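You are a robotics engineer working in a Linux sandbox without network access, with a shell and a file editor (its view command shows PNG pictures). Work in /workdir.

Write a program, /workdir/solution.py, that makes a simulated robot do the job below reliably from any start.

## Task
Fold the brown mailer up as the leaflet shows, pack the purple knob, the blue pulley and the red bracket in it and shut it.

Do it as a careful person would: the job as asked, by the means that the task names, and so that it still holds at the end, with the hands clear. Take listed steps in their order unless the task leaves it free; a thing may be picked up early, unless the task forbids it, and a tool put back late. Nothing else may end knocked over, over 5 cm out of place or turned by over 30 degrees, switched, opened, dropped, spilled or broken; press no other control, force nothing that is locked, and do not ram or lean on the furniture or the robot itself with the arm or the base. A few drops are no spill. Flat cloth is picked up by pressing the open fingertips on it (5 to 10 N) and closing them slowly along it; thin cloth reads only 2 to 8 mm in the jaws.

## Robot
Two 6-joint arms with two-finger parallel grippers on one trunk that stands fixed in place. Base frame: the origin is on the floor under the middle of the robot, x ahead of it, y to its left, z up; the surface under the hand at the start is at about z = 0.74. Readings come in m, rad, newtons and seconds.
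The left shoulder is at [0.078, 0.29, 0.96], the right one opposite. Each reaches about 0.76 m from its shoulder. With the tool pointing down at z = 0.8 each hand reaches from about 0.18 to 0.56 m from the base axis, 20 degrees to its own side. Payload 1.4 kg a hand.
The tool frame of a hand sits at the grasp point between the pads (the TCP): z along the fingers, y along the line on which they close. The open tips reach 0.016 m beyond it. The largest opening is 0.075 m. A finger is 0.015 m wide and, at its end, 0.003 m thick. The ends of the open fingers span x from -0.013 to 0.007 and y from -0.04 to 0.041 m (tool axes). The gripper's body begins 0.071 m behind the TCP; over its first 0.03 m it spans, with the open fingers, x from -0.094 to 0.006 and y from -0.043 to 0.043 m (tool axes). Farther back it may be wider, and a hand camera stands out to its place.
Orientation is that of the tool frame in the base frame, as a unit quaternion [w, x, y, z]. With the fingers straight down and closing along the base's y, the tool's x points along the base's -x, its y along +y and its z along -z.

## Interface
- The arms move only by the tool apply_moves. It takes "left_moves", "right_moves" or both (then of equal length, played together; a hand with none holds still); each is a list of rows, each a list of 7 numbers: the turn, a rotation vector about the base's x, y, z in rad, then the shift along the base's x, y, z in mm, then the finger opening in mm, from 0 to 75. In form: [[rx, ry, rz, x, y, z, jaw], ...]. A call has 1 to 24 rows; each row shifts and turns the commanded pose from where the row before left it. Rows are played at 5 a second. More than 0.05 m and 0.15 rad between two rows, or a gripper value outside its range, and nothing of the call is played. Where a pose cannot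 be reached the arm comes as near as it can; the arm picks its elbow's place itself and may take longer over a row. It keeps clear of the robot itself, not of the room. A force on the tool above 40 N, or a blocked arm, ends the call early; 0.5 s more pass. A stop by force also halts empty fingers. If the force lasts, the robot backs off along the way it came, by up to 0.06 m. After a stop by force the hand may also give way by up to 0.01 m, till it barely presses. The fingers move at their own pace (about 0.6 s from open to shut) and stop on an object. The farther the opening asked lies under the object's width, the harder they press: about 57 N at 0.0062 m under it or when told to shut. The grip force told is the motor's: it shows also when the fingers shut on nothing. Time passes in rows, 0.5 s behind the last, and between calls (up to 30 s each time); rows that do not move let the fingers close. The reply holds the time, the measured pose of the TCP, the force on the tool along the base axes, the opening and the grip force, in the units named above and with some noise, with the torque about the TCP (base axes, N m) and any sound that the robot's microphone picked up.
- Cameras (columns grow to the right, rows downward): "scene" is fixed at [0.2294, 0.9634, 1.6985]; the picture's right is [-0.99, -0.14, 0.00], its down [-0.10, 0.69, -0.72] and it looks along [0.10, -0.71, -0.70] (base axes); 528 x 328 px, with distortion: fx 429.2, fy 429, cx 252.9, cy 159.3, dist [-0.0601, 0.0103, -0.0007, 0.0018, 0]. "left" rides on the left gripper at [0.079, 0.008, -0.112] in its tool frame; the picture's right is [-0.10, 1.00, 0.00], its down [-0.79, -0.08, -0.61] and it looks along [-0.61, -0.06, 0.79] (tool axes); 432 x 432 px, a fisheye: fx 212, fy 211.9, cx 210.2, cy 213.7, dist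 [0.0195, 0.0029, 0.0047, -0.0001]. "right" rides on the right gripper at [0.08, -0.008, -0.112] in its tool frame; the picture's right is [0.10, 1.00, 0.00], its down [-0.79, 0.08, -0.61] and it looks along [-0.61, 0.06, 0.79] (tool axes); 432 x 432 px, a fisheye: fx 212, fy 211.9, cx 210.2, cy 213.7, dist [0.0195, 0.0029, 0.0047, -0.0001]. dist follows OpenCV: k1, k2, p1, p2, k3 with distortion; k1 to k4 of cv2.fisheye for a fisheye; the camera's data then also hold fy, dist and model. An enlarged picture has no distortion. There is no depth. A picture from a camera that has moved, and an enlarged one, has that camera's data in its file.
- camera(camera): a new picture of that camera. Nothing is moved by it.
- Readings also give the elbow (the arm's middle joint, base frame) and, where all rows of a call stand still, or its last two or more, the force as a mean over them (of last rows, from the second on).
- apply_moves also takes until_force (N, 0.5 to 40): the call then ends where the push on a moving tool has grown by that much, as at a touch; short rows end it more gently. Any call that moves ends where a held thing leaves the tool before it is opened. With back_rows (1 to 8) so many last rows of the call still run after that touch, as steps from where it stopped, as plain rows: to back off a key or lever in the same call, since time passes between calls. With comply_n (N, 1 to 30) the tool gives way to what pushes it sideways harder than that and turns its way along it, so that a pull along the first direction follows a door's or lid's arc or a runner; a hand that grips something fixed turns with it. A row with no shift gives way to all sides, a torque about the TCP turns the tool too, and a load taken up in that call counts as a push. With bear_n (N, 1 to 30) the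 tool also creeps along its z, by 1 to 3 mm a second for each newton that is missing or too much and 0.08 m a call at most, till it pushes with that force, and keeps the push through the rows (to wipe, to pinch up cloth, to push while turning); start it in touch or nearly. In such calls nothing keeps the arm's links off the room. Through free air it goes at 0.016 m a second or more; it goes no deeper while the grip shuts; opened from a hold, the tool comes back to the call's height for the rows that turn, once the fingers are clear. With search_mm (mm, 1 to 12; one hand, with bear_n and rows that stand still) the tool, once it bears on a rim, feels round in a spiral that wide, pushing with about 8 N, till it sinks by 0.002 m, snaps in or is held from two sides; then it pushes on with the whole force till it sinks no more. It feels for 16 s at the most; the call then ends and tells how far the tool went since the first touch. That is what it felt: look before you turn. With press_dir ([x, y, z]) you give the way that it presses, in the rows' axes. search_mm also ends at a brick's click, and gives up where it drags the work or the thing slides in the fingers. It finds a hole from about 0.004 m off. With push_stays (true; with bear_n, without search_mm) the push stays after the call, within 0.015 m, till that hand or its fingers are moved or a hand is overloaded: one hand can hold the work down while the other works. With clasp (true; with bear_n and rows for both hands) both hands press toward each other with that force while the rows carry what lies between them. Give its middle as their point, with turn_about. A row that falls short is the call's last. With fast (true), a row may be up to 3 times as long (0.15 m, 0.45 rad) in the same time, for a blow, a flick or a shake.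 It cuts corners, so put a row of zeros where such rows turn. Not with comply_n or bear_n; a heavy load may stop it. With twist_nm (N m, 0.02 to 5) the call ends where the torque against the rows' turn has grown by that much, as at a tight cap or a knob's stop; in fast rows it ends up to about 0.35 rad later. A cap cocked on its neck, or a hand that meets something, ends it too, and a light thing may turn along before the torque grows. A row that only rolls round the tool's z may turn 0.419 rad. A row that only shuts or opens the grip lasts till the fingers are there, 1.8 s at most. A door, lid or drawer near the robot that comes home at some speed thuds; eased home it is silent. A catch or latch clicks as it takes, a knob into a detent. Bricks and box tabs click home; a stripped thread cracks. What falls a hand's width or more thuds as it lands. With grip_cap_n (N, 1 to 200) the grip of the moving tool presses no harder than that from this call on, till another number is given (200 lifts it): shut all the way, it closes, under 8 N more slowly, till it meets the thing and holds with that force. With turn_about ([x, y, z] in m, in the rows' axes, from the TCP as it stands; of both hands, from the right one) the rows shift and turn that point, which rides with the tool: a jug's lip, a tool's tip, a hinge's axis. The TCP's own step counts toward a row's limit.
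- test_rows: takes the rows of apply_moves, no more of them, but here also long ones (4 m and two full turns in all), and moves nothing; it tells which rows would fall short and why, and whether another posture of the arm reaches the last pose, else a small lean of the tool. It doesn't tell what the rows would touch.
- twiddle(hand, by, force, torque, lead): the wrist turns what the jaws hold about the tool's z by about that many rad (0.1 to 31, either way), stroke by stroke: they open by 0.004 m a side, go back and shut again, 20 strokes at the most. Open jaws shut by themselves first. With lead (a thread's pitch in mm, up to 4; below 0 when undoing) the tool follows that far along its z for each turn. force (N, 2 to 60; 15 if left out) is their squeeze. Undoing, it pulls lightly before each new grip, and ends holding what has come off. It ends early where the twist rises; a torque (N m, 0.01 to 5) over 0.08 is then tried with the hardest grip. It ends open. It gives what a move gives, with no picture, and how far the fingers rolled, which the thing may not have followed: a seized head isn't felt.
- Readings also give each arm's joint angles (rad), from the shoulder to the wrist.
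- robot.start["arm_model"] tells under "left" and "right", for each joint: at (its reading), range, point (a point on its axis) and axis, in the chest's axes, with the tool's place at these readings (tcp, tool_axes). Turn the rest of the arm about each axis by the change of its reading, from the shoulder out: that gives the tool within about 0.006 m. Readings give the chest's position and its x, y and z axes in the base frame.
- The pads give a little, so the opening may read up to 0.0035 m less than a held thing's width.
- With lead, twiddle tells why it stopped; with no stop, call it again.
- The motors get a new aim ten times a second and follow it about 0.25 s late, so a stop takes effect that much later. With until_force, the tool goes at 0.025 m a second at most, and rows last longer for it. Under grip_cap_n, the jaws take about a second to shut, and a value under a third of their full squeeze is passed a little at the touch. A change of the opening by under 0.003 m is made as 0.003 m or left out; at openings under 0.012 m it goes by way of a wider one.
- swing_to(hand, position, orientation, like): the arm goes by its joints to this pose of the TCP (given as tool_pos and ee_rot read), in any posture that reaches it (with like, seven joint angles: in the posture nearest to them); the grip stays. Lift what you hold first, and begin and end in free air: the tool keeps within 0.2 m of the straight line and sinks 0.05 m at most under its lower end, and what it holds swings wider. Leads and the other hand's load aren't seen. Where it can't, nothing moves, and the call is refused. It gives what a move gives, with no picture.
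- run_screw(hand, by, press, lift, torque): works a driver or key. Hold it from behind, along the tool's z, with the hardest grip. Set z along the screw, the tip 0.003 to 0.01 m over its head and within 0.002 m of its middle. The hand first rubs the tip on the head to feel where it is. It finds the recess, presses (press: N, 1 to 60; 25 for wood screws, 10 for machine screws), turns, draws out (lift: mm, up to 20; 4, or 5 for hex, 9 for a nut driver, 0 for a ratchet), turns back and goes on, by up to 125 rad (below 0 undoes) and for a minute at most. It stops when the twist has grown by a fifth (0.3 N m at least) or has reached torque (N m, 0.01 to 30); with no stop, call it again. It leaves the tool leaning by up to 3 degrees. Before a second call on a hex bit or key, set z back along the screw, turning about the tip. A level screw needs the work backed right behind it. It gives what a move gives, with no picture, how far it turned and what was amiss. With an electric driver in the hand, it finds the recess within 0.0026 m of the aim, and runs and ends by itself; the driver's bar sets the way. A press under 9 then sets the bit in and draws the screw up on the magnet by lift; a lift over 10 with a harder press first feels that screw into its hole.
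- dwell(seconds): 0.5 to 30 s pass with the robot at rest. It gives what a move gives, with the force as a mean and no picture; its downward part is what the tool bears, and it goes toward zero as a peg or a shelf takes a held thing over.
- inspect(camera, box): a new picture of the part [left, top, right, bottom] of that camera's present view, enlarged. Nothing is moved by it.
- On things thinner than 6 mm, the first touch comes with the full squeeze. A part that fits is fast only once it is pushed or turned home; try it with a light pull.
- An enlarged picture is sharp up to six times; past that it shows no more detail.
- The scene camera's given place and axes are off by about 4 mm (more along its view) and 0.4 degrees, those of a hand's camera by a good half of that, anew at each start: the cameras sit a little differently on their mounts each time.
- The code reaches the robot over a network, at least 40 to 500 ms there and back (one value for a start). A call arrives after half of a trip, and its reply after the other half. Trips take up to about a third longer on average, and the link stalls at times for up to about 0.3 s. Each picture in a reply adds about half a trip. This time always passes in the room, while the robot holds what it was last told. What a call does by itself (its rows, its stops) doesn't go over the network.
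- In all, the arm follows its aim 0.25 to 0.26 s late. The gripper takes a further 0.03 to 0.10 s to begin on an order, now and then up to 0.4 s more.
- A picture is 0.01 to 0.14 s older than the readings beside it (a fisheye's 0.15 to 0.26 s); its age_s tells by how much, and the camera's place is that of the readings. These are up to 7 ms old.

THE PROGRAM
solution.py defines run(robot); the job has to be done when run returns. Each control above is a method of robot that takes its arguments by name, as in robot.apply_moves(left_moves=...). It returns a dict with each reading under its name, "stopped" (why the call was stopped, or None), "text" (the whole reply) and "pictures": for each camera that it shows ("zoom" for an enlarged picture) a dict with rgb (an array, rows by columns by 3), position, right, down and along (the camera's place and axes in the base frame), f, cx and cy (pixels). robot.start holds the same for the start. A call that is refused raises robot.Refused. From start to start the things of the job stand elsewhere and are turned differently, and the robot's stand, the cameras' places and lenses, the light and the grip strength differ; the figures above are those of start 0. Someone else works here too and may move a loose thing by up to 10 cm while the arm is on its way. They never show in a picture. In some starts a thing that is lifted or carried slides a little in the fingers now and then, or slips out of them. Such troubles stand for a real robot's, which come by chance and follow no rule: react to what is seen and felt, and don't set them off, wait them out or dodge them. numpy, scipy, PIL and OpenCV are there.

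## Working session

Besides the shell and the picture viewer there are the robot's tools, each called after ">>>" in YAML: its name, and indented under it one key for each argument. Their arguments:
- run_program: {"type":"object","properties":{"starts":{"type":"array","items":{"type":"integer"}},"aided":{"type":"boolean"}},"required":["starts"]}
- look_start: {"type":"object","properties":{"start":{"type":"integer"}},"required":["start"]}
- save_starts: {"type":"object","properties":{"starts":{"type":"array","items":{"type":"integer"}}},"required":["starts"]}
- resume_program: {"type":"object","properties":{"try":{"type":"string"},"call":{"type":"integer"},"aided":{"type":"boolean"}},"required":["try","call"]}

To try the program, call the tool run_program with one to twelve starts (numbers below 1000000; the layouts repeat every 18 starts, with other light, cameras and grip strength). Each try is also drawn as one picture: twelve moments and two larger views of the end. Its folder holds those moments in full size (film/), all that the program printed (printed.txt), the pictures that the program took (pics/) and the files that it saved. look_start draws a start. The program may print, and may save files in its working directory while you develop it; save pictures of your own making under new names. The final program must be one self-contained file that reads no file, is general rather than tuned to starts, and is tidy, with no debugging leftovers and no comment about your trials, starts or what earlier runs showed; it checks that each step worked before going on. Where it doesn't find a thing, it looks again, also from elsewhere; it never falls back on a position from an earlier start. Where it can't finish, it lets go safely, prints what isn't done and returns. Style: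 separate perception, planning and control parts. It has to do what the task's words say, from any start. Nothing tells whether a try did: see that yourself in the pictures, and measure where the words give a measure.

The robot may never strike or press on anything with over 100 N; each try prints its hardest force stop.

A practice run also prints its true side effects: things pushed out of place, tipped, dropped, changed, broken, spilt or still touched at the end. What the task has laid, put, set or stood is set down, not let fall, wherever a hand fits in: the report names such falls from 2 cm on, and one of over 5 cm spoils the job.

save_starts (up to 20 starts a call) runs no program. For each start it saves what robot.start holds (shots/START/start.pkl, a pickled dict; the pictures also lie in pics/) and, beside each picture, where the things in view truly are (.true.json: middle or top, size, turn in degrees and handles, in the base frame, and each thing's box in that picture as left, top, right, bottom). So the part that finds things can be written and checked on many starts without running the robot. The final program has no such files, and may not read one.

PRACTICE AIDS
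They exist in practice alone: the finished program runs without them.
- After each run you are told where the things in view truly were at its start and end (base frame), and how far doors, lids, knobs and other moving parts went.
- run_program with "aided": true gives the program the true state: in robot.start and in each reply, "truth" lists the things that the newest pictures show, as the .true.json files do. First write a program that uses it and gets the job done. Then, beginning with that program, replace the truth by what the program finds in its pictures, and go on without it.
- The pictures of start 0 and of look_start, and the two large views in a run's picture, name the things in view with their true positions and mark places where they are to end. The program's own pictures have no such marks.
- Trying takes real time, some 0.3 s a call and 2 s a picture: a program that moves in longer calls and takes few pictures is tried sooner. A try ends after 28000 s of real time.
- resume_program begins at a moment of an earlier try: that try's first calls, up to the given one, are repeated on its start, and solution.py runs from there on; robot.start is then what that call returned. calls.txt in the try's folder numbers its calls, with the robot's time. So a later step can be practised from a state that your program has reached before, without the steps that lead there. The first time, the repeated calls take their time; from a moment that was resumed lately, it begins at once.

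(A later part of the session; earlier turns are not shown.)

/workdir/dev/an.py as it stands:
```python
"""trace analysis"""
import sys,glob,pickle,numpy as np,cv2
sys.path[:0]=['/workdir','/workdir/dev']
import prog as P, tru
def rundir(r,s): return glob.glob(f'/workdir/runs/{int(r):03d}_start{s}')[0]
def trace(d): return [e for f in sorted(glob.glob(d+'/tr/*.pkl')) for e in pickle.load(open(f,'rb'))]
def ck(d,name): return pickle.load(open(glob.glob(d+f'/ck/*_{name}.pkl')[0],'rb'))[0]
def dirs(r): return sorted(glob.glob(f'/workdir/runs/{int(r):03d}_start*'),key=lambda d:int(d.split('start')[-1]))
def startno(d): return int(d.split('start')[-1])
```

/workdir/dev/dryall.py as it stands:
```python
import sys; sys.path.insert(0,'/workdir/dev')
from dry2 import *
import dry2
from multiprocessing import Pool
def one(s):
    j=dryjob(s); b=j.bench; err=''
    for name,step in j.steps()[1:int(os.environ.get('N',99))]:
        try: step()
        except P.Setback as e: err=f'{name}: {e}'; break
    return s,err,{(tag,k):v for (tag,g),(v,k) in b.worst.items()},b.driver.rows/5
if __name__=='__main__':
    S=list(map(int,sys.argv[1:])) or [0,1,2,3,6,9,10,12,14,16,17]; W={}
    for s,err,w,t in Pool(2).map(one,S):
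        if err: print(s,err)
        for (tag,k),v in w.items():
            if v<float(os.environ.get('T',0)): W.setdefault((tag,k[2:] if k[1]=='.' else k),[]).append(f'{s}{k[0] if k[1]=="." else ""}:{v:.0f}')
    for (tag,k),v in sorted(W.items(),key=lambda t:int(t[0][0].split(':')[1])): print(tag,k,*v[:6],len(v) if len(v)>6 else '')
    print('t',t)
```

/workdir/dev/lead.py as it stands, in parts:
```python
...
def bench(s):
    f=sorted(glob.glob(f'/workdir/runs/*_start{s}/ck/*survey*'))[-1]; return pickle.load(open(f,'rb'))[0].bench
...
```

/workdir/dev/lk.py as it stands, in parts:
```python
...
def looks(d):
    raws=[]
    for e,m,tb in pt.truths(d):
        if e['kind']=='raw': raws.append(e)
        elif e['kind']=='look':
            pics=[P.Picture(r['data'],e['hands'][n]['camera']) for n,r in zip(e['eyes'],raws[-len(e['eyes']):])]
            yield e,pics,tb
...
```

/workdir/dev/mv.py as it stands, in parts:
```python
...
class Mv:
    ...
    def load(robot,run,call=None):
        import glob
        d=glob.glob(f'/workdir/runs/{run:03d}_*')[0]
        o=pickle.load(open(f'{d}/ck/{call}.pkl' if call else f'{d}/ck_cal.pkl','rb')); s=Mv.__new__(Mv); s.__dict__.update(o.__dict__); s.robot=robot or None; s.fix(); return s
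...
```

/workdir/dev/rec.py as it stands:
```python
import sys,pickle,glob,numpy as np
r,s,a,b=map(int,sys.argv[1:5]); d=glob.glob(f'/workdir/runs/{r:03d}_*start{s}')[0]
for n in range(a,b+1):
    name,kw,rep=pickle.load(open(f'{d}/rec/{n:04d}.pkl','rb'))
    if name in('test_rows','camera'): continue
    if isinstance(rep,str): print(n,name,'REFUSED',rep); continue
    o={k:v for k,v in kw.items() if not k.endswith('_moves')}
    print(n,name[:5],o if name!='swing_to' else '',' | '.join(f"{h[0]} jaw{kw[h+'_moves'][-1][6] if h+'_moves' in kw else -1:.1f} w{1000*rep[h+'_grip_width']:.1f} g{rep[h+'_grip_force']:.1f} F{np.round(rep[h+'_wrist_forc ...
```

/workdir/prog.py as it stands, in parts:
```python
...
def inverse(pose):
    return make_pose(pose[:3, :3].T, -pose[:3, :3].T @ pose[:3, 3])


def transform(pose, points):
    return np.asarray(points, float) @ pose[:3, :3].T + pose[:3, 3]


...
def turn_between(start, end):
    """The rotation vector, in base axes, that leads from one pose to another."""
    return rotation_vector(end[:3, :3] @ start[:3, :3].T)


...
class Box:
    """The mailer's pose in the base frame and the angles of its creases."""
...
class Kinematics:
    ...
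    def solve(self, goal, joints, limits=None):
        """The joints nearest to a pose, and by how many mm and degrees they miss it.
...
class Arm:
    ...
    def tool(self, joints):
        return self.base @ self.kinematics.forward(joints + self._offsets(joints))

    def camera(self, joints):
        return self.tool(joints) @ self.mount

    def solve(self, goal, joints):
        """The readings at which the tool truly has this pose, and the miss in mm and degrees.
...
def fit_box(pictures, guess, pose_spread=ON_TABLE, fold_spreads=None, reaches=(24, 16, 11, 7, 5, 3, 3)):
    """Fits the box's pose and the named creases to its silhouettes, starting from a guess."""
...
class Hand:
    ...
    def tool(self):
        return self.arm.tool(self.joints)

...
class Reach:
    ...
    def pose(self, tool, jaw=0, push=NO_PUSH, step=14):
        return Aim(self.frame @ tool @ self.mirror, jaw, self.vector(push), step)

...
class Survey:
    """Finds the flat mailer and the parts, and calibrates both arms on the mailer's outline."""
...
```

```bash
cd /workdir && cat > /tmp/l4.py <<'E'
import sys,pickle,glob; sys.path.insert(0,'/workdir/dev')
import an,tru,pt,lk,numpy as np,cv2; P=an.P
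from scipy.optimize import least_squares
d=an.rundir(66,4)
job,_=pickle.load(open(sorted(glob.glob(d+'/ck/*'))[-1],'rb')); h=job.bench.hands[1]
for e,pics,tb in lk.looks(d):
    bel=P.Box(*e['box']); p=pics[1]; q=e['hands']['right']['joints']
    s=P.fit_box([p],bel,P.UNCALIBRATED,reaches=P.Survey.FIRST_REACHES); cam=bel.pose@P.inverse(s.box.pose)@p.pose
    def res(x):
        c=h.arm.camera(q+np.radians(x)); return np.r_[(c-cam)[:3,3],np.degrees(P.turn_between(cam,c))*4,x*0.05]
    print(e['call'],least_squares(res,np.zeros(6)).x, 'tip shift',(P.transform(cam@P.inverse(h.arm.mount),[0,0,16])-P.transform(h.arm.tool(q),[0,0,16])))
    print('   aim joints',np.degrees(h.arm.solve(e['hands']['right']['aim'],q)[0]),h.arm.solve(e['hands']['right']['aim'],q)[1:])
for c in (68,72,74,79,83):
    name,kw,r=pickle.load(open(d+f'/rec/{c:04d}.pkl','rb')); print(c,r['text'][600:1200].replace('\n',' | '))
E
python3 /tmp/l4.py
```

```text
70 [-0.5 -3.1  2.8 -3.9 -0.5 -0. ] tip shift [12.   1.8 18.2]
   aim joints [23.2 63.6 33.  66.7 85.   3. ] (np.float64(0.07770594712731275), np.float64(1.8450741987933805))
77 [-0.4 -0.5  0.7 -0.2 -0.4 -0.1] tip shift [-1.5 -1.5 -0.5]
   aim joints [ 10.8  -5.9 115.4  54.8  44.5 -65.6] (np.float64(2.3128587683959215e-05), np.float64(0.0))
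81 [-0.5 -3.7  1.5 -3.4 -0.4  0.2] tip shift [15.7  3.  30.1]
   aim joints [23.2 63.6 33.  67.1 85.1  3.2] (np.float64(0.06116504606097416), np.float64(1.4511214237704633))
88 [-0.5 -0.6  0.8 -0.2 -0.4 -0.1] tip shift [-1.9 -2.  -0.6]
   aim joints [ 10.9  -6.5 116.   54.4  44.6 -65. ] (np.float64(2.3229823986253212e-05), np.float64(0.0))
68 981, 1.0718] | left joints allow a turn about the tool's z of: [2.618, -1.571] | right joints allow a turn about the tool's z of: [1.92, -2.094] | chest position: [-0.0001, 0.0, 0.96] | chest axes: [[1.0, 0.0, 0.0], [0.0, 1.0, 0.0], [0.0, 0.0, 1.0]]
72  -0.209, 1.103] | left joints allow a turn about the tool's z of: [2.443, -1.745] | right joints allow a turn about the tool's z of: [2.094, -2.094] | chest position: [-0.0001, 0.0, 0.96] | chest axes: [[1.0, 0.0, 0.0], [0.0, 1.0, 0.0], [0.0, 0.0, 1.0]]
74 18, -0.3023, 1.2219] | left joints allow a turn about the tool's z of: [2.269, -1.92] | right joints allow a turn about the tool's z of: [3.491, -0.873] | chest position: [-0.0001, 0.0, 0.96] | chest axes: [[1.0, 0.0, 0.0], [0.0, 1.0, 0.0], [0.0, 0.0, 1.0]]
79 , 1.0721] | left joints allow a turn about the tool's z of: [2.618, -1.571] | right joints allow a turn about the tool's z of: [1.92, -2.094] | chest position: [-0.0001, 0.0, 0.96] | chest axes: [[1.0, 0.0, 0.0], [0.0, 1.0, 0.0], [0.0, 0.0, 1.0]]
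83  -0.209, 1.1021] | left joints allow a turn about the tool's z of: [2.443, -1.745] | right joints allow a turn about the tool's z of: [2.094, -2.094] | chest position: [-0.0001, 0.0, 0.96] | chest axes: [[1.0, 0.0, 0.0], [0.0, 1.0, 0.0], [0.0, 0.0, 1.0]]
```

```bash
cd /workdir && cat dev/rolls.py; python3 dev/rolls.py 66 13 14 8 0 | cut -c1-260
```

```text
import sys,numpy as np
sys.path.insert(0,'/workdir/dev')
import an,tru,pt; P=an.P
run=sys.argv[1]
for s in sys.argv[2:]:
    n=0; out=[]
    for e,m,tb in pt.truths(an.rundir(run,s)):
        if e['kind']=='note' and ('click' in e['text'] or 'SETBACK' in e['text']):
            print('     #',e['call'],e['text'][-50:])
        if e['kind']!='move' or tb is None or e['tag'].split(':')[0] not in('roll','lock','seat_tabs'): continue
        h=e['moved'][0]; x='' if h=='left' else '_r'; H=e['hands'][h]; sg=1 if h=='left' else -1; bel=P.Box(*e['box'])
        tip=P.transform(P.inverse(bel.pose)@H['tool'],P.PAD_MIDDLE); d=tru.diff(P,tb,bel)
        tab=P.transform(P.panel_pose('inner'+x,tb.folds),[0,sg*222.3,1.4])
        print(s,h[0],e['call'],e['tag'],f"F{tb['front']:.0f} B{tb['back']:.0f} w{tb['wing'+x]:.0f} fe{tb['front_ear'+x]:.0f} be{tb['back_ear'+x]:.0f} o{tb['outer'+x]:.1f} t{tb['top'+x]:.1f} i{tb['inner'+x]:.1f} tab({sg*tab[1]:.1f},{tab[2]:.1f}) tip({tip[0]:.0f},{sg*tip[1]:.0f},{tip[2]:.0f}) dv{sg*d[1]:.0f} w{H['width']:.1f}")
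13 r 214 roll:1760 F90 B87 w0 fe94 be90 o15.2 t2.6 i2.2 tab(216.4,38.9) tip(-20,212,30) dv-8 w0.0
13 r 216 roll:1761 F90 B87 w0 fe94 be90 o83.1 t7.1 i6.3 tab(98.5,124.6) tip(-23,102,110) dv-8 w0.0
13 r 218 roll:1767 F90 B87 w0 fe94 be90 o90.2 t82.4 i12.0 tab(32.4,55.6) tip(-21,77,50) dv-8 w64.8
13 r 220 roll:1768 F90 B87 w0 fe90 be90 o88.7 t98.1 i51.9 tab(62.3,8.0) tip(-21,83,28) dv-8 w30.1
13 r 222 seat_tabs:1775 F90 B87 w0 fe90 be90 o88.9 t98.1 i57.9 tab(67.7,5.0) tip(-20,81,6) dv-8 w34.1
13 r 224 seat_tabs:1776 F90 B87 w0 fe90 be90 o90.0 t70.0 i110.1 tab(92.2,2.5) tip(-21,93,7) dv-8 w8.7
13 r 226 seat_tabs:1781 F90 B87 w0 fe90 be90 o90.0 t70.1 i110.0 tab(92.2,2.4) tip(-21,94,6) dv-8 w8.7
13 r 228 seat_tabs:1781 F90 B87 w0 fe90 be90 o90.0 t70.1 i110.0 tab(92.2,2.4) tip(-21,94,7) dv-8 w8.7
13 r 230 seat_tabs:1781 F90 B87 w0 fe90 be90 o90.0 t70.1 i110.0 tab(92.2,2.4) tip(-21,94,7) dv-8 w8.7
13 r 232 seat_tabs:1787 F90 B87 w0 fe90 be90 o89.8 t69.4 i109.1 tab(90.6,2.6) tip(-22,96,7) dv-8 w30.1
13 r 234 seat_tabs:1788 F90 B87 w0 fe90 be90 o89.9 t69.5 i109.0 tab(90.6,2.5) tip(-26,96,77) dv-8 w30.1
13 r 236 lock:1801 F90 B87 w0 fe90 be90 o89.8 t70.0 i108.3 tab(90.3,2.5) tip(-9,96,62) dv-8 w0.0
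13 r 238 lock:1802 F90 B87 w0 fe90 be90 o89.8 t69.7 i108.5 tab(90.3,2.5) tip(-9,94,84) dv-8 w0.0
13 r 240 lock:1801 F90 B87 w0 fe90 be90 o89.8 t70.1 i108.0 tab(90.1,2.5) tip(-33,96,62) dv-8 w0.0
13 r 242 lock:1802 F90 B87 w0 fe90 be90 o89.8 t69.8 i108.2 tab(90.0,2.5) tip(-34,95,85) dv-8 w0.0
13 r 244 lock:1801 F90 B87 w0 fe90 be90 o89.8 t70.2 i107.6 tab(89.8,2.5) tip(9,96,62) dv-8 w0.0
13 r 246 lock:1802 F90 B87 w0 fe90 be90 o89.8 t69.9 i107.8 tab(89.7,2.5) tip(8,95,83) dv-8 w0.0
     # 246 etback('the tabs of the right wall did not click')
13 r 267 seat_tabs:1775 F91 B87 w0 fe90 be90 o89.7 t69.7 i107.3 tab(89.0,2.6) tip(-24,87,6) dv-9 w33.8
13 r 269 seat_tabs:1776 F91 B86 w0 fe90 be90 o90.1 t67.9 i112.2 tab(92.3,2.7) tip(-22,91,7) dv-9 w8.4
13 r 271 seat_tabs:1781 F91 B86 w0 fe90 be90 o90.1 t67.9 i112.1 tab(92.2,2.7) tip(-22,92,7) dv-9 w9.0
13 r 273 seat_tabs:1781 F91 B86 w0 fe90 be90 o90.1 t68.2 i111.8 tab(92.2,2.6) tip(-22,92,7) dv-9 w9.0
13 r 275 seat_tabs:1781 F91 B86 w0 fe90 be90 o90.0 t69.3 i110.7 tab(92.1,2.5) tip(-22,92,6) dv-9 w9.3
13 r 277 seat_tabs:1787 F91 B86 w0 fe90 be90 o89.7 t74.1 i104.9 tab(90.9,2.1) tip(-23,99,7) dv-9 w29.8
13 r 279 seat_tabs:1788 F91 B86 w0 fe90 be90 o89.7 t74.8 i104.3 tab(91.0,2.0) tip(-25,97,78) dv-9 w29.8
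     # 281 apply_moves stop None heard click, click 
13 r 281 lock:1801 F91 B88 w0 fe90 be90 o89.7 t80.4 i98.8 tab(91.0,1.3) tip(-9,97,61) dv-9 w0.0
13 r 283 lock:1802 F91 B88 w0 fe90 be90 o89.6 t80.4 i98.8 tab(91.0,1.4) tip(-9,94,85) dv-9 w0.0
13 l 327 roll:1760 F90 B88 w0 fe98 be98 o20.1 t2.1 i1.8 tab(213.1,48.0) tip(-28,201,32) dv5 w0.0
13 l 329 roll:1761 F90 B88 w0 fe98 be98 o84.4 t6.8 i5.9 tab(96.5,124.7) tip(-24,102,106) dv5 w0.0
13 l 331 roll:1767 F90 B88 w0 fe98 be98 o90.2 t83.7 i11.8 tab(32.5,54.3) tip(-24,81,49) dv4 w64.8
13 l 333 roll:1768 F90 B89 w0 fe92 be92 o89.4 t98.2 i51.9 tab(62.3,7.5) tip(-23,86,27) dv4 w30.1
13 l 335 seat_tabs:1775 F90 B89 w0 fe92 be92 o89.9 t98.6 i57.2 tab(67.5,4.5) tip(-24,83,4) dv4 w34.1
13 l 337 seat_tabs:1776 F90 B89 w0 fe90 be90 o90.1 t68.2 i111.9 tab(92.3,2.6) tip(-21,94,7) dv1 w8.4
13 l 339 seat_tabs:1781 F90 B89 w0 fe90 be90 o90.1 t68.2 i111.8 tab(92.2,2.6) tip(-23,93,5) dv1 w9.0
13 l 341 seat_tabs:1781 F90 B89 w0 fe90 be90 o90.1 t68.4 i111.6 tab(92.2,2.6) tip(-23,93,5) dv1 w9.0
13 l 343 seat_tabs:1781 F90 B89 w0 fe90 be90 o90.0 t69.0 i111.0 tab(92.1,2.6) tip(-23,93,5) dv1 w9.3
13 l 345 seat_tabs:1787 F90 B90 w0 fe90 be90 o89.8 t69.6 i107.9 tab(89.5,2.6) tip(-22,99,7) dv1 w30.4
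13 l 347 seat_tabs:1788 F90 B90 w0 fe90 be90 o89.8 t69.7 i107.8 tab(89.5,2.6) tip(-28,96,75) dv1 w30.4
13 l 349 lock:1801 F90 B90 w0 fe90 be90 o89.7 t70.5 i106.7 tab(89.2,2.5) tip(-14,95,57) dv1 w0.0
13 l 351 lock:1802 F90 B90 w0 fe90 be90 o89.7 t69.9 i107.1 tab(89.0,2.6) tip(-12,95,83) dv1 w0.0
13 l 353 lock:1801 F90 B90 w0 fe90 be90 o89.7 t70.4 i106.5 tab(88.9,2.6) tip(-38,96,57) dv1 w0.0
13 l 355 lock:1802 F90 B90 w0 fe90 be90 o89.7 t70.0 i106.8 tab(88.8,2.6) tip(-36,94,83) dv1 w0.0
13 l 357 lock:1801 F90 B90 w0 fe90 be90 o89.7 t70.4 i106.2 tab(88.6,2.6) tip(-0,97,56) dv1 w0.0
13 l 359 lock:1802 F90 B90 w0 fe90 be90 o89.7 t69.9 i106.6 tab(88.5,2.6) tip(6,93,85) dv1 w0.0
     # 359 Setback('the tabs of the left wall did not click')
13 l 381 seat_tabs:1775 F90 B89 w0 fe90 be90 o89.6 t69.7 i106.2 tab(87.9,2.7) tip(-26,85,4) dv4 w33.5
13 l 383 seat_tabs:1776 F90 B90 w0 fe90 be90 o90.1 t67.0 i113.0 tab(92.2,2.8) tip(-22,95,7) dv2 w8.4
13 l 385 seat_tabs:1781 F90 B89 w0 fe90 be90 o90.1 t67.0 i112.9 tab(92.1,2.8) tip(-24,95,5) dv2 w9.0
13 l 387 seat_tabs:1781 F90 B89 w0 fe90 be90 o90.1 t67.2 i112.8 tab(92.2,2.7) tip(-24,95,5) dv2 w9.0
13 l 389 seat_tabs:1781 F90 B89 w0 fe90 be90 o90.0 t70.3 i109.8 tab(92.2,2.4) tip(-24,95,5) dv2 w9.3
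13 l 391 seat_tabs:1787 F90 B89 w0 fe90 be90 o89.8 t73.8 i105.2 tab(90.9,2.1) tip(-24,100,7) dv2 w29.8
13 l 393 seat_tabs:1788 F90 B89 w0 fe90 be90 o89.7 t74.2 i104.8 tab(90.9,2.0) tip(-27,96,74) dv2 w29.8
     # 395 apply_moves stop None heard click, click 
13 l 395 lock:1801 F90 B89 w0 fe90 be90 o89.6 t80.4 i98.8 tab(91.0,1.4) tip(-12,96,57) dv2 w0.0
13 l 397 lock:1802 F90 B89 w0 fe90 be90 o89.6 t80.4 i98.8 tab(91.0,1.4) tip(-12,96,81) dv2 w0.0
14 r 180 roll:1760 F90 B88 w-0 fe97 be89 o21.6 t1.6 i1.4 tab(212.3,50.1) tip(-25,203,32) dv1 w0.0
14 r 182 roll:1761 F90 B88 w-0 fe97 be89 o85.7 t6.3 i5.5 tab(94.7,124.7) tip(-23,101,108) dv1 w0.0
14 r 184 roll:1767 F90 B88 w-0 fe97 be89 o88.2 t85.8 i12.0 tab(34.6,54.0) tip(-21,81,49) dv1 w64.7
14 r 186 roll:1768 F90 B88 w-0 fe90 be90 o88.8 t98.2 i50.9 tab(61.5,8.4) tip(-21,86,29) dv1 w30.0
14 r 188 seat_tabs:1775 F90 B88 w-0 fe90 be90 o88.9 t98.2 i57.6 tab(67.5,5.1) tip(-21,83,6) dv1 w33.9
14 r 190 seat_tabs:1776 F90 B88 w-0 fe90 be90 o90.0 t69.1 i111.0 tab(92.2,2.6) tip(-19,95,7) dv0 w8.6
14 r 192 seat_tabs:1781 F90 B88 w-0 fe90 be90 o90.0 t69.1 i110.9 tab(92.1,2.6) tip(-20,95,6) dv0 w9.0
14 r 194 seat_tabs:1781 F90 B88 w-0 fe90 be90 o90.0 t69.3 i110.7 tab(92.1,2.5) tip(-21,95,6) dv0 w9.0
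14 r 196 seat_tabs:1781 F90 B88 w-0 fe90 be90 o89.9 t72.1 i108.1 tab(92.2,2.2) tip(-21,95,6) dv0 w9.4
14 r 198 seat_tabs:1787 F90 B88 w-0 fe90 be90 o89.7 t75.3 i103.8 tab(91.0,1.9) tip(-21,100,7) dv0 w30.4
14 r 200 seat_tabs:1788 F90 B88 w-0 fe90 be90 o89.7 t75.8 i103.3 tab(91.0,1.9) tip(-28,95,75) dv0 w30.4
     # 202 apply_moves stop None heard click, click 
14 r 202 lock:1801 F90 B88 w-0 fe90 be90 o89.6 t80.6 i98.6 tab(91.0,1.3) tip(-9,96,61) dv0 w0.0
14 r 204 lock:1802 F90 B88 w-0 fe90 be90 o89.6 t80.6 i98.6 tab(91.0,1.3) tip(-13,94,80) dv0 w0.0
14 l 248 roll:1760 F88 B88 w0 fe99 be96 o20.7 t1.7 i1.5 tab(213.0,48.5) tip(-24,202,34) dv0 w0.0
14 l 250 roll:1761 F88 B88 w0 fe99 be96 o84.1 t6.8 i6.0 tab(97.0,124.7) tip(-24,102,109) dv0 w0.0
14 l 252 roll:1767 F88 B88 w0 fe99 be96 o90.6 t86.6 i11.5 tab(32.5,50.8) tip(-25,82,48) dv0 w64.7
14 l 254 roll:1768 F88 B88 w0 fe91 be91 o89.2 t98.3 i53.0 tab(63.4,7.0) tip(-24,87,27) dv-0 w29.6
14 l 256 seat_tabs:1775 F88 B88 w0 fe91 be91 o89.7 t98.5 i57.4 tab(67.6,4.6) tip(-23,85,5) dv-0 w33.9
14 l 258 seat_tabs:1776 F88 B88 w0 fe90 be90 o89.9 t73.5 i106.8 tab(92.3,2.1) tip(-21,95,8) dv-2 w8.6
14 l 260 seat_tabs:1781 F88 B88 w0 fe90 be90 o89.9 t73.9 i106.4 tab(92.3,2.0) tip(-22,95,6) dv-2 w9.0
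14 l 262 seat_tabs:1781 F88 B88 w0 fe90 be90 o89.8 t74.0 i106.2 tab(92.2,2.0) tip(-22,95,6) dv-2 w9.0
14 l 264 seat_tabs:1781 F88 B88 w0 fe90 be90 o89.8 t75.1 i105.2 tab(92.2,1.9) tip(-22,95,6) dv-2 w9.4
14 l 266 seat_tabs:1787 F88 B88 w0 fe90 be90 o89.7 t76.9 i102.2 tab(90.9,1.7) tip(-22,99,7) dv-2 w30.4
14 l 268 seat_tabs:1788 F88 B88 w0 fe90 be90 o89.6 t77.6 i101.6 tab(91.0,1.7) tip(-29,93,77) dv-2 w30.4
     # 270 apply_moves stop None heard click, click 
14 l 270 lock:1801 F89 B89 w0 fe90 be90 o89.6 t80.4 i98.8 tab(91.0,1.4) tip(-12,95,59) dv-2 w0.0
14 l 272 lock:1802 F89 B89 w0 fe90 be90 o89.6 t80.4 i98.8 tab(91.0,1.4) tip(-12,94,84) dv-2 w0.0
8 r 171 roll:1760 F89 B89 w2 fe97 be88 o23.9 t2.2 i1.9 tab(209.7,55.7) tip(-19,200,35) dv-0 w0.0
8 r 173 roll:1761 F89 B89 w2 fe97 be89 o86.1 t6.3 i5.5 tab(93.8,124.7) tip(-21,100,110) dv0 w0.0
8 r 175 roll:1767 F89 B89 w2 fe97 be90 o89.3 t82.4 i12.1 tab(33.3,56.5) tip(-22,78,49) dv0 w64.3
8 r 177 roll:1768 F90 B88 w2 fe91 be90 o89.0 t98.3 i52.6 tab(63.0,7.3) tip(-22,87,26) dv-0 w29.3
8 r 179 seat_tabs:1775 F90 B88 w2 fe90 be90 o89.4 t98.4 i57.5 tab(67.6,4.7) tip(-22,83,3) dv-0 w33.9
8 r 181 seat_tabs:1776 F90 B88 w2 fe90 be90 o90.2 t71.4 i108.7 tab(92.1,2.3) tip(-21,95,5) dv-1 w8.4
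8 r 183 seat_tabs:1781 F90 B88 w2 fe90 be90 o90.2 t71.5 i108.7 tab(92.2,2.3) tip(-22,95,4) dv-1 w8.9
8 r 185 seat_tabs:1781 F90 B88 w2 fe90 be90 o90.2 t71.6 i108.5 tab(92.1,2.3) tip(-22,95,4) dv-1 w9.1
8 r 187 seat_tabs:1781 F90 B88 w2 fe90 be90 o90.0 t72.3 i107.9 tab(92.2,2.2) tip(-22,95,4) dv-1 w9.2
8 r 189 seat_tabs:1787 F90 B88 w2 fe90 be90 o89.7 t75.7 i103.4 tab(91.0,1.9) tip(-22,101,6) dv-1 w30.2
8 r 191 seat_tabs:1788 F90 B87 w2 fe90 be90 o89.7 t76.3 i102.8 tab(91.0,1.8) tip(-28,93,76) dv-1 w30.2
     # 193 apply_moves stop None heard click, click 
8 r 193 lock:1801 F90 B88 w2 fe90 be90 o89.6 t80.5 i98.7 tab(91.0,1.3) tip(-11,95,57) dv-1 w0.0
8 r 195 lock:1802 F90 B87 w2 fe90 be90 o89.6 t80.5 i98.7 tab(91.0,1.3) tip(-9,91,85) dv-1 w0.0
8 l 239 roll:1760 F89 B88 w0 fe98 be102 o22.3 t1.8 i1.5 tab(211.6,51.8) tip(-24,201,33) dv2 w0.0
8 l 241 roll:1761 F89 B88 w0 fe98 be102 o86.0 t6.2 i5.4 tab(94.3,124.7) tip(-22,100,109) dv2 w0.0
8 l 243 roll:1767 F89 B88 w0 fe98 be102 o89.9 t83.4 i12.0 tab(32.8,54.8) tip(-23,79,49) dv1 w64.3
8 l 245 roll:1768 F89 B90 w0 fe91 be91 o88.9 t98.2 i50.7 tab(61.3,8.5) tip(-22,85,29) dv1 w29.9
8 l 247 seat_tabs:1775 F89 B90 w0 fe91 be91 o90.4 t99.1 i57.8 tab(68.5,3.7) tip(-24,83,5) dv1 w33.9
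8 l 249 seat_tabs:1776 F89 B90 w0 fe90 be90 o90.1 t68.1 i111.9 tab(92.2,2.7) tip(-21,93,7) dv-1 w8.4
8 l 251 seat_tabs:1781 F89 B90 w0 fe90 be90 o90.1 t68.2 i111.8 tab(92.2,2.6) tip(-23,92,5) dv-1 w8.8
8 l 253 seat_tabs:1781 F89 B90 w0 fe90 be90 o90.1 t68.4 i111.6 tab(92.2,2.6) tip(-23,92,5) dv-1 w9.0
8 l 255 seat_tabs:1781 F89 B90 w0 fe90 be90 o90.0 t68.8 i111.2 tab(92.1,2.6) tip(-23,92,5) dv-1 w9.2
8 l 257 seat_tabs:1787 F89 B90 w0 fe90 be90 o89.6 t69.7 i106.3 tab(88.0,2.7) tip(-23,94,7) dv-1 w29.8
8 l 259 seat_tabs:1788 F89 B90 w0 fe90 be90 o89.6 t69.7 i106.2 tab(87.9,2.7) tip(-28,94,77) dv-1 w29.8
8 l 261 lock:1801 F89 B90 w0 fe90 be90 o89.6 t70.5 i105.2 tab(87.6,2.6) tip(-13,93,57) dv-1 w0.0
8 l 263 lock:1802 F89 B90 w0 fe90 be90 o89.6 t70.1 i105.5 tab(87.6,2.7) tip(-10,92,81) dv-1 w0.0
8 l 265 lock:1801 F89 B90 w0 fe90 be90 o89.5 t70.7 i104.8 tab(87.4,2.7) tip(-37,93,58) dv-1 w0.0
8 l 267 lock:1802 F89 B90 w0 fe90 be90 o89.6 t70.2 i105.1 tab(87.2,2.7) tip(-36,89,86) dv-1 w0.0
8 l 269 lock:1801 F89 B90 w0 fe90 be90 o89.5 t70.9 i104.3 tab(87.1,2.7) tip(4,93,57) dv-1 w0.0
8 l 271 lock:1802 F89 B90 w0 fe90 be90 o89.5 t70.6 i104.4 tab(86.9,2.7) tip(5,90,85) dv-1 w0.0
     # 271 Setback('the tabs of the left wall did not click')
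8 l 291 roll:1767 F89 B90 w0 fe90 be90 o60.9 t53.4 i65.0 tab(64.5,58.9) tip(-27,91,40) dv3 w64.5
8 l 293 roll:1768 F91 B90 w0 fe131 be92 o80.2 t4.0 i110.3 tab(51.4,50.4) tip(-29,80,37) dv3 w57.8
8 l 295 seat_tabs:1775 F91 B90 w0 fe133 be92 o82.9 t2.2 i110.9 tab(49.0,49.3) tip(-31,77,34) dv3 w57.6
8 l 297 seat_tabs:1776 F91 B90 w0 fe132 be92 o83.6 t-1.5 i113.9 tab(48.7,49.3) tip(-26,80,36) dv3 w57.4
8 l 299 seat_tabs:1781 F91 B90 w0 fe132 be92 o84.1 t0.4 i112.2 tab(48.1,48.7) tip(-28,79,33) dv3 w57.4
8 l 301 seat_tabs:1781 F91 B90 w0 fe132 be92 o84.6 t2.5 i110.2 tab(47.5,48.2) tip(-28,78,33) dv3 w57.4
8 l 303 seat_tabs:1781 F91 B90 w0 fe99 be92 o73.4 t29.8 i90.6 tab(55.8,49.4) tip(-28,88,4) dv3 w57.6
8 l 305 seat_tabs:1787 F91 B90 w0 fe98 be92 o73.3 t29.8 i90.5 tab(55.9,49.5) tip(-26,87,7) dv3 w57.5
8 l 307 seat_tabs:1788 F91 B90 w0 fe94 be92 o76.8 t0.2 i108.6 tab(54.0,58.6) tip(-36,104,52) dv35 w54.7
     # 307 wall did not go down: the jaws closed to 57.4 mm')
     # 174 SETBACK Setback('the left flap stays flat')
0 l 218 roll:1760 F90 B87 w4 fe95 be91 o14.7 t2.5 i2.1 tab(216.8,37.7) tip(-23,212,31) dv-6 w0.0
0 l 220 roll:1761 F90 B86 w4 fe95 be91 o83.5 t7.1 i6.3 tab(97.7,124.6) tip(-23,101,109) dv-6 w0.0
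0 l 222 roll:1767 F90 B87 w4 fe95 be91 o90.1 t81.1 i12.1 tab(32.5,57.1) tip(-23,78,50) dv-6 w64.9
0 l 224 roll:1768 F90 B87 w4 fe90 be90 o88.8 t97.8 i52.9 tab(62.9,7.6) tip(-23,86,27) dv-6 w30.6
0 l 226 seat_tabs:1775 F90 B87 w4 fe90 be90 o88.9 t97.9 i58.1 tab(67.7,5.0) tip(-23,82,5) dv-6 w34.0
0 l 228 seat_tabs:1776 F90 B86 w4 fe90 be90 o90.0 t69.4 i110.7 tab(92.2,2.5) tip(-22,95,6) dv-7 w8.5
0 l 230 seat_tabs:1781 F90 B86 w4 fe90 be90 o90.0 t69.4 i110.6 tab(92.1,2.5) tip(-23,95,5) dv-7 w8.8
0 l 232 seat_tabs:1781 F90 B86 w4 fe90 be90 o90.0 t69.6 i110.4 tab(92.1,2.5) tip(-23,95,6) dv-7 w8.8
0 l 234 seat_tabs:1781 F90 B86 w4 fe90 be90 o90.0 t70.3 i109.8 tab(92.2,2.4) tip(-23,95,6) dv-7 w9.2
0 l 236 seat_tabs:1787 F90 B86 w4 fe90 be90 o89.9 t69.4 i109.3 tab(90.8,2.6) tip(-23,97,6) dv-7 w30.3
0 l 238 seat_tabs:1788 F90 B86 w4 fe90 be90 o89.9 t69.4 i109.3 tab(90.8,2.6) tip(-28,95,76) dv-7 w30.3
0 l 240 lock:1801 F90 B86 w4 fe90 be90 o89.8 t69.9 i108.6 tab(90.6,2.5) tip(-13,94,60) dv-7 w0.0
0 l 242 lock:1802 F90 B86 w4 fe90 be90 o89.8 t69.6 i108.8 tab(90.5,2.6) tip(-12,93,83) dv-7 w0.0
0 l 244 lock:1801 F90 B86 w4 fe90 be90 o89.8 t70.0 i108.3 tab(90.3,2.5) tip(-37,95,60) dv-7 w0.0
0 l 246 lock:1802 F90 B86 w4 fe90 be90 o89.8 t69.7 i108.6 tab(90.4,2.5) tip(-36,92,84) dv-7 w0.0
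0 l 248 lock:1801 F90 B86 w4 fe90 be90 o89.8 t70.1 i108.1 tab(90.2,2.5) tip(5,95,59) dv-7 w0.0
0 l 250 lock:1802 F90 B86 w4 fe90 be90 o89.8 t69.8 i108.3 tab(90.1,2.5) tip(4,94,82) dv-7 w0.0
     # 250 Setback('the tabs of the left wall did not click')
```

```bash
cd /workdir && N=3 T=8 python3 dev/dryall.py 15 | cut -c1-150; python3 dev/rec.py 66 15 86 94; python3 - <<'E'
import cv2,numpy as np,glob
f=sorted(glob.glob('/workdir/runs/066_start15/film/*')); print([x[-12:] for x in f])
ims=[cv2.imread(x) for x in (f[0],f[6],f[7],f[8])]
cv2.imwrite('/workdir/view/a.png',np.vstack([np.hstack(ims[:2]),np.hstack(ims[2:])]))
E
```

```text
pry_wing:1525 lean 15r:-13 
pry_wing:1536 lean 15r:-12 
pry_wing:1541 lean 15r:-13 
pry_wing:1544 gear 15r:-14 
pry_wing:1544 lean 15r:-10 
bring_to_place:1562 j5/tuck 15l:-21 
bring_to_place:1562 palm/lid 15l:5 
bring_to_place:1562 cam/wing 15l:6 
bring_to_place:1564 j5/lid 15l:-8 
bring_to_place:1569 card.gear 15:-5 
crease_back:1584 card.gear 15:-5 
crease_back:1585 card.gear 15:1 
crease_back:1600 plat 15r:5 
pick:1937 plat 15l:-11 
grip:1953 plat 15l:-25 
put_aside:1981 plat 15l:-25 
t 152.4
86 apply {} l jaw0.0 w0.0 g41.7 F[ 1  0 17] | r jaw0.0 w2.0 g54.7 F[ 0 -2  1]  
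88 apply {} l jaw0.0 w0.0 g42.1 F[-3  1 16] | r jaw0.0 w2.0 g54.9 F[ 1 -2  1]  
90 apply {} l jaw0.0 w0.0 g42.0 F[-2  1 21] | r jaw0.0 w2.0 g55.7 F[ 0 -3  0]  
92 apply {} l jaw0.0 w0.0 g0.0 F[-1 -1  3] | r jaw0.0 w2.0 g54.5 F[-3 -4  0] stopped in row 16 (left hand): the force on the tool passed its limit at 40 N (the readings are from after the stop); the commanded pose is now the measured one 
94 apply {} l jaw30.0 w30.0 g0.1 F[ 1 -2 -2] | r jaw0.0 w2.0 g54.6 F[-3 -2  1]  
['lm/00_0s.png', 'lm/01_5s.png', 'm/02_24s.png', 'm/03_37s.png', 'm/04_50s.png', 'm/05_74s.png', 'm/06_89s.png', '/07_108s.png', '/08_121s.png', '/09_134s.png', '/10_168s.png', '/11_184s.png']
```

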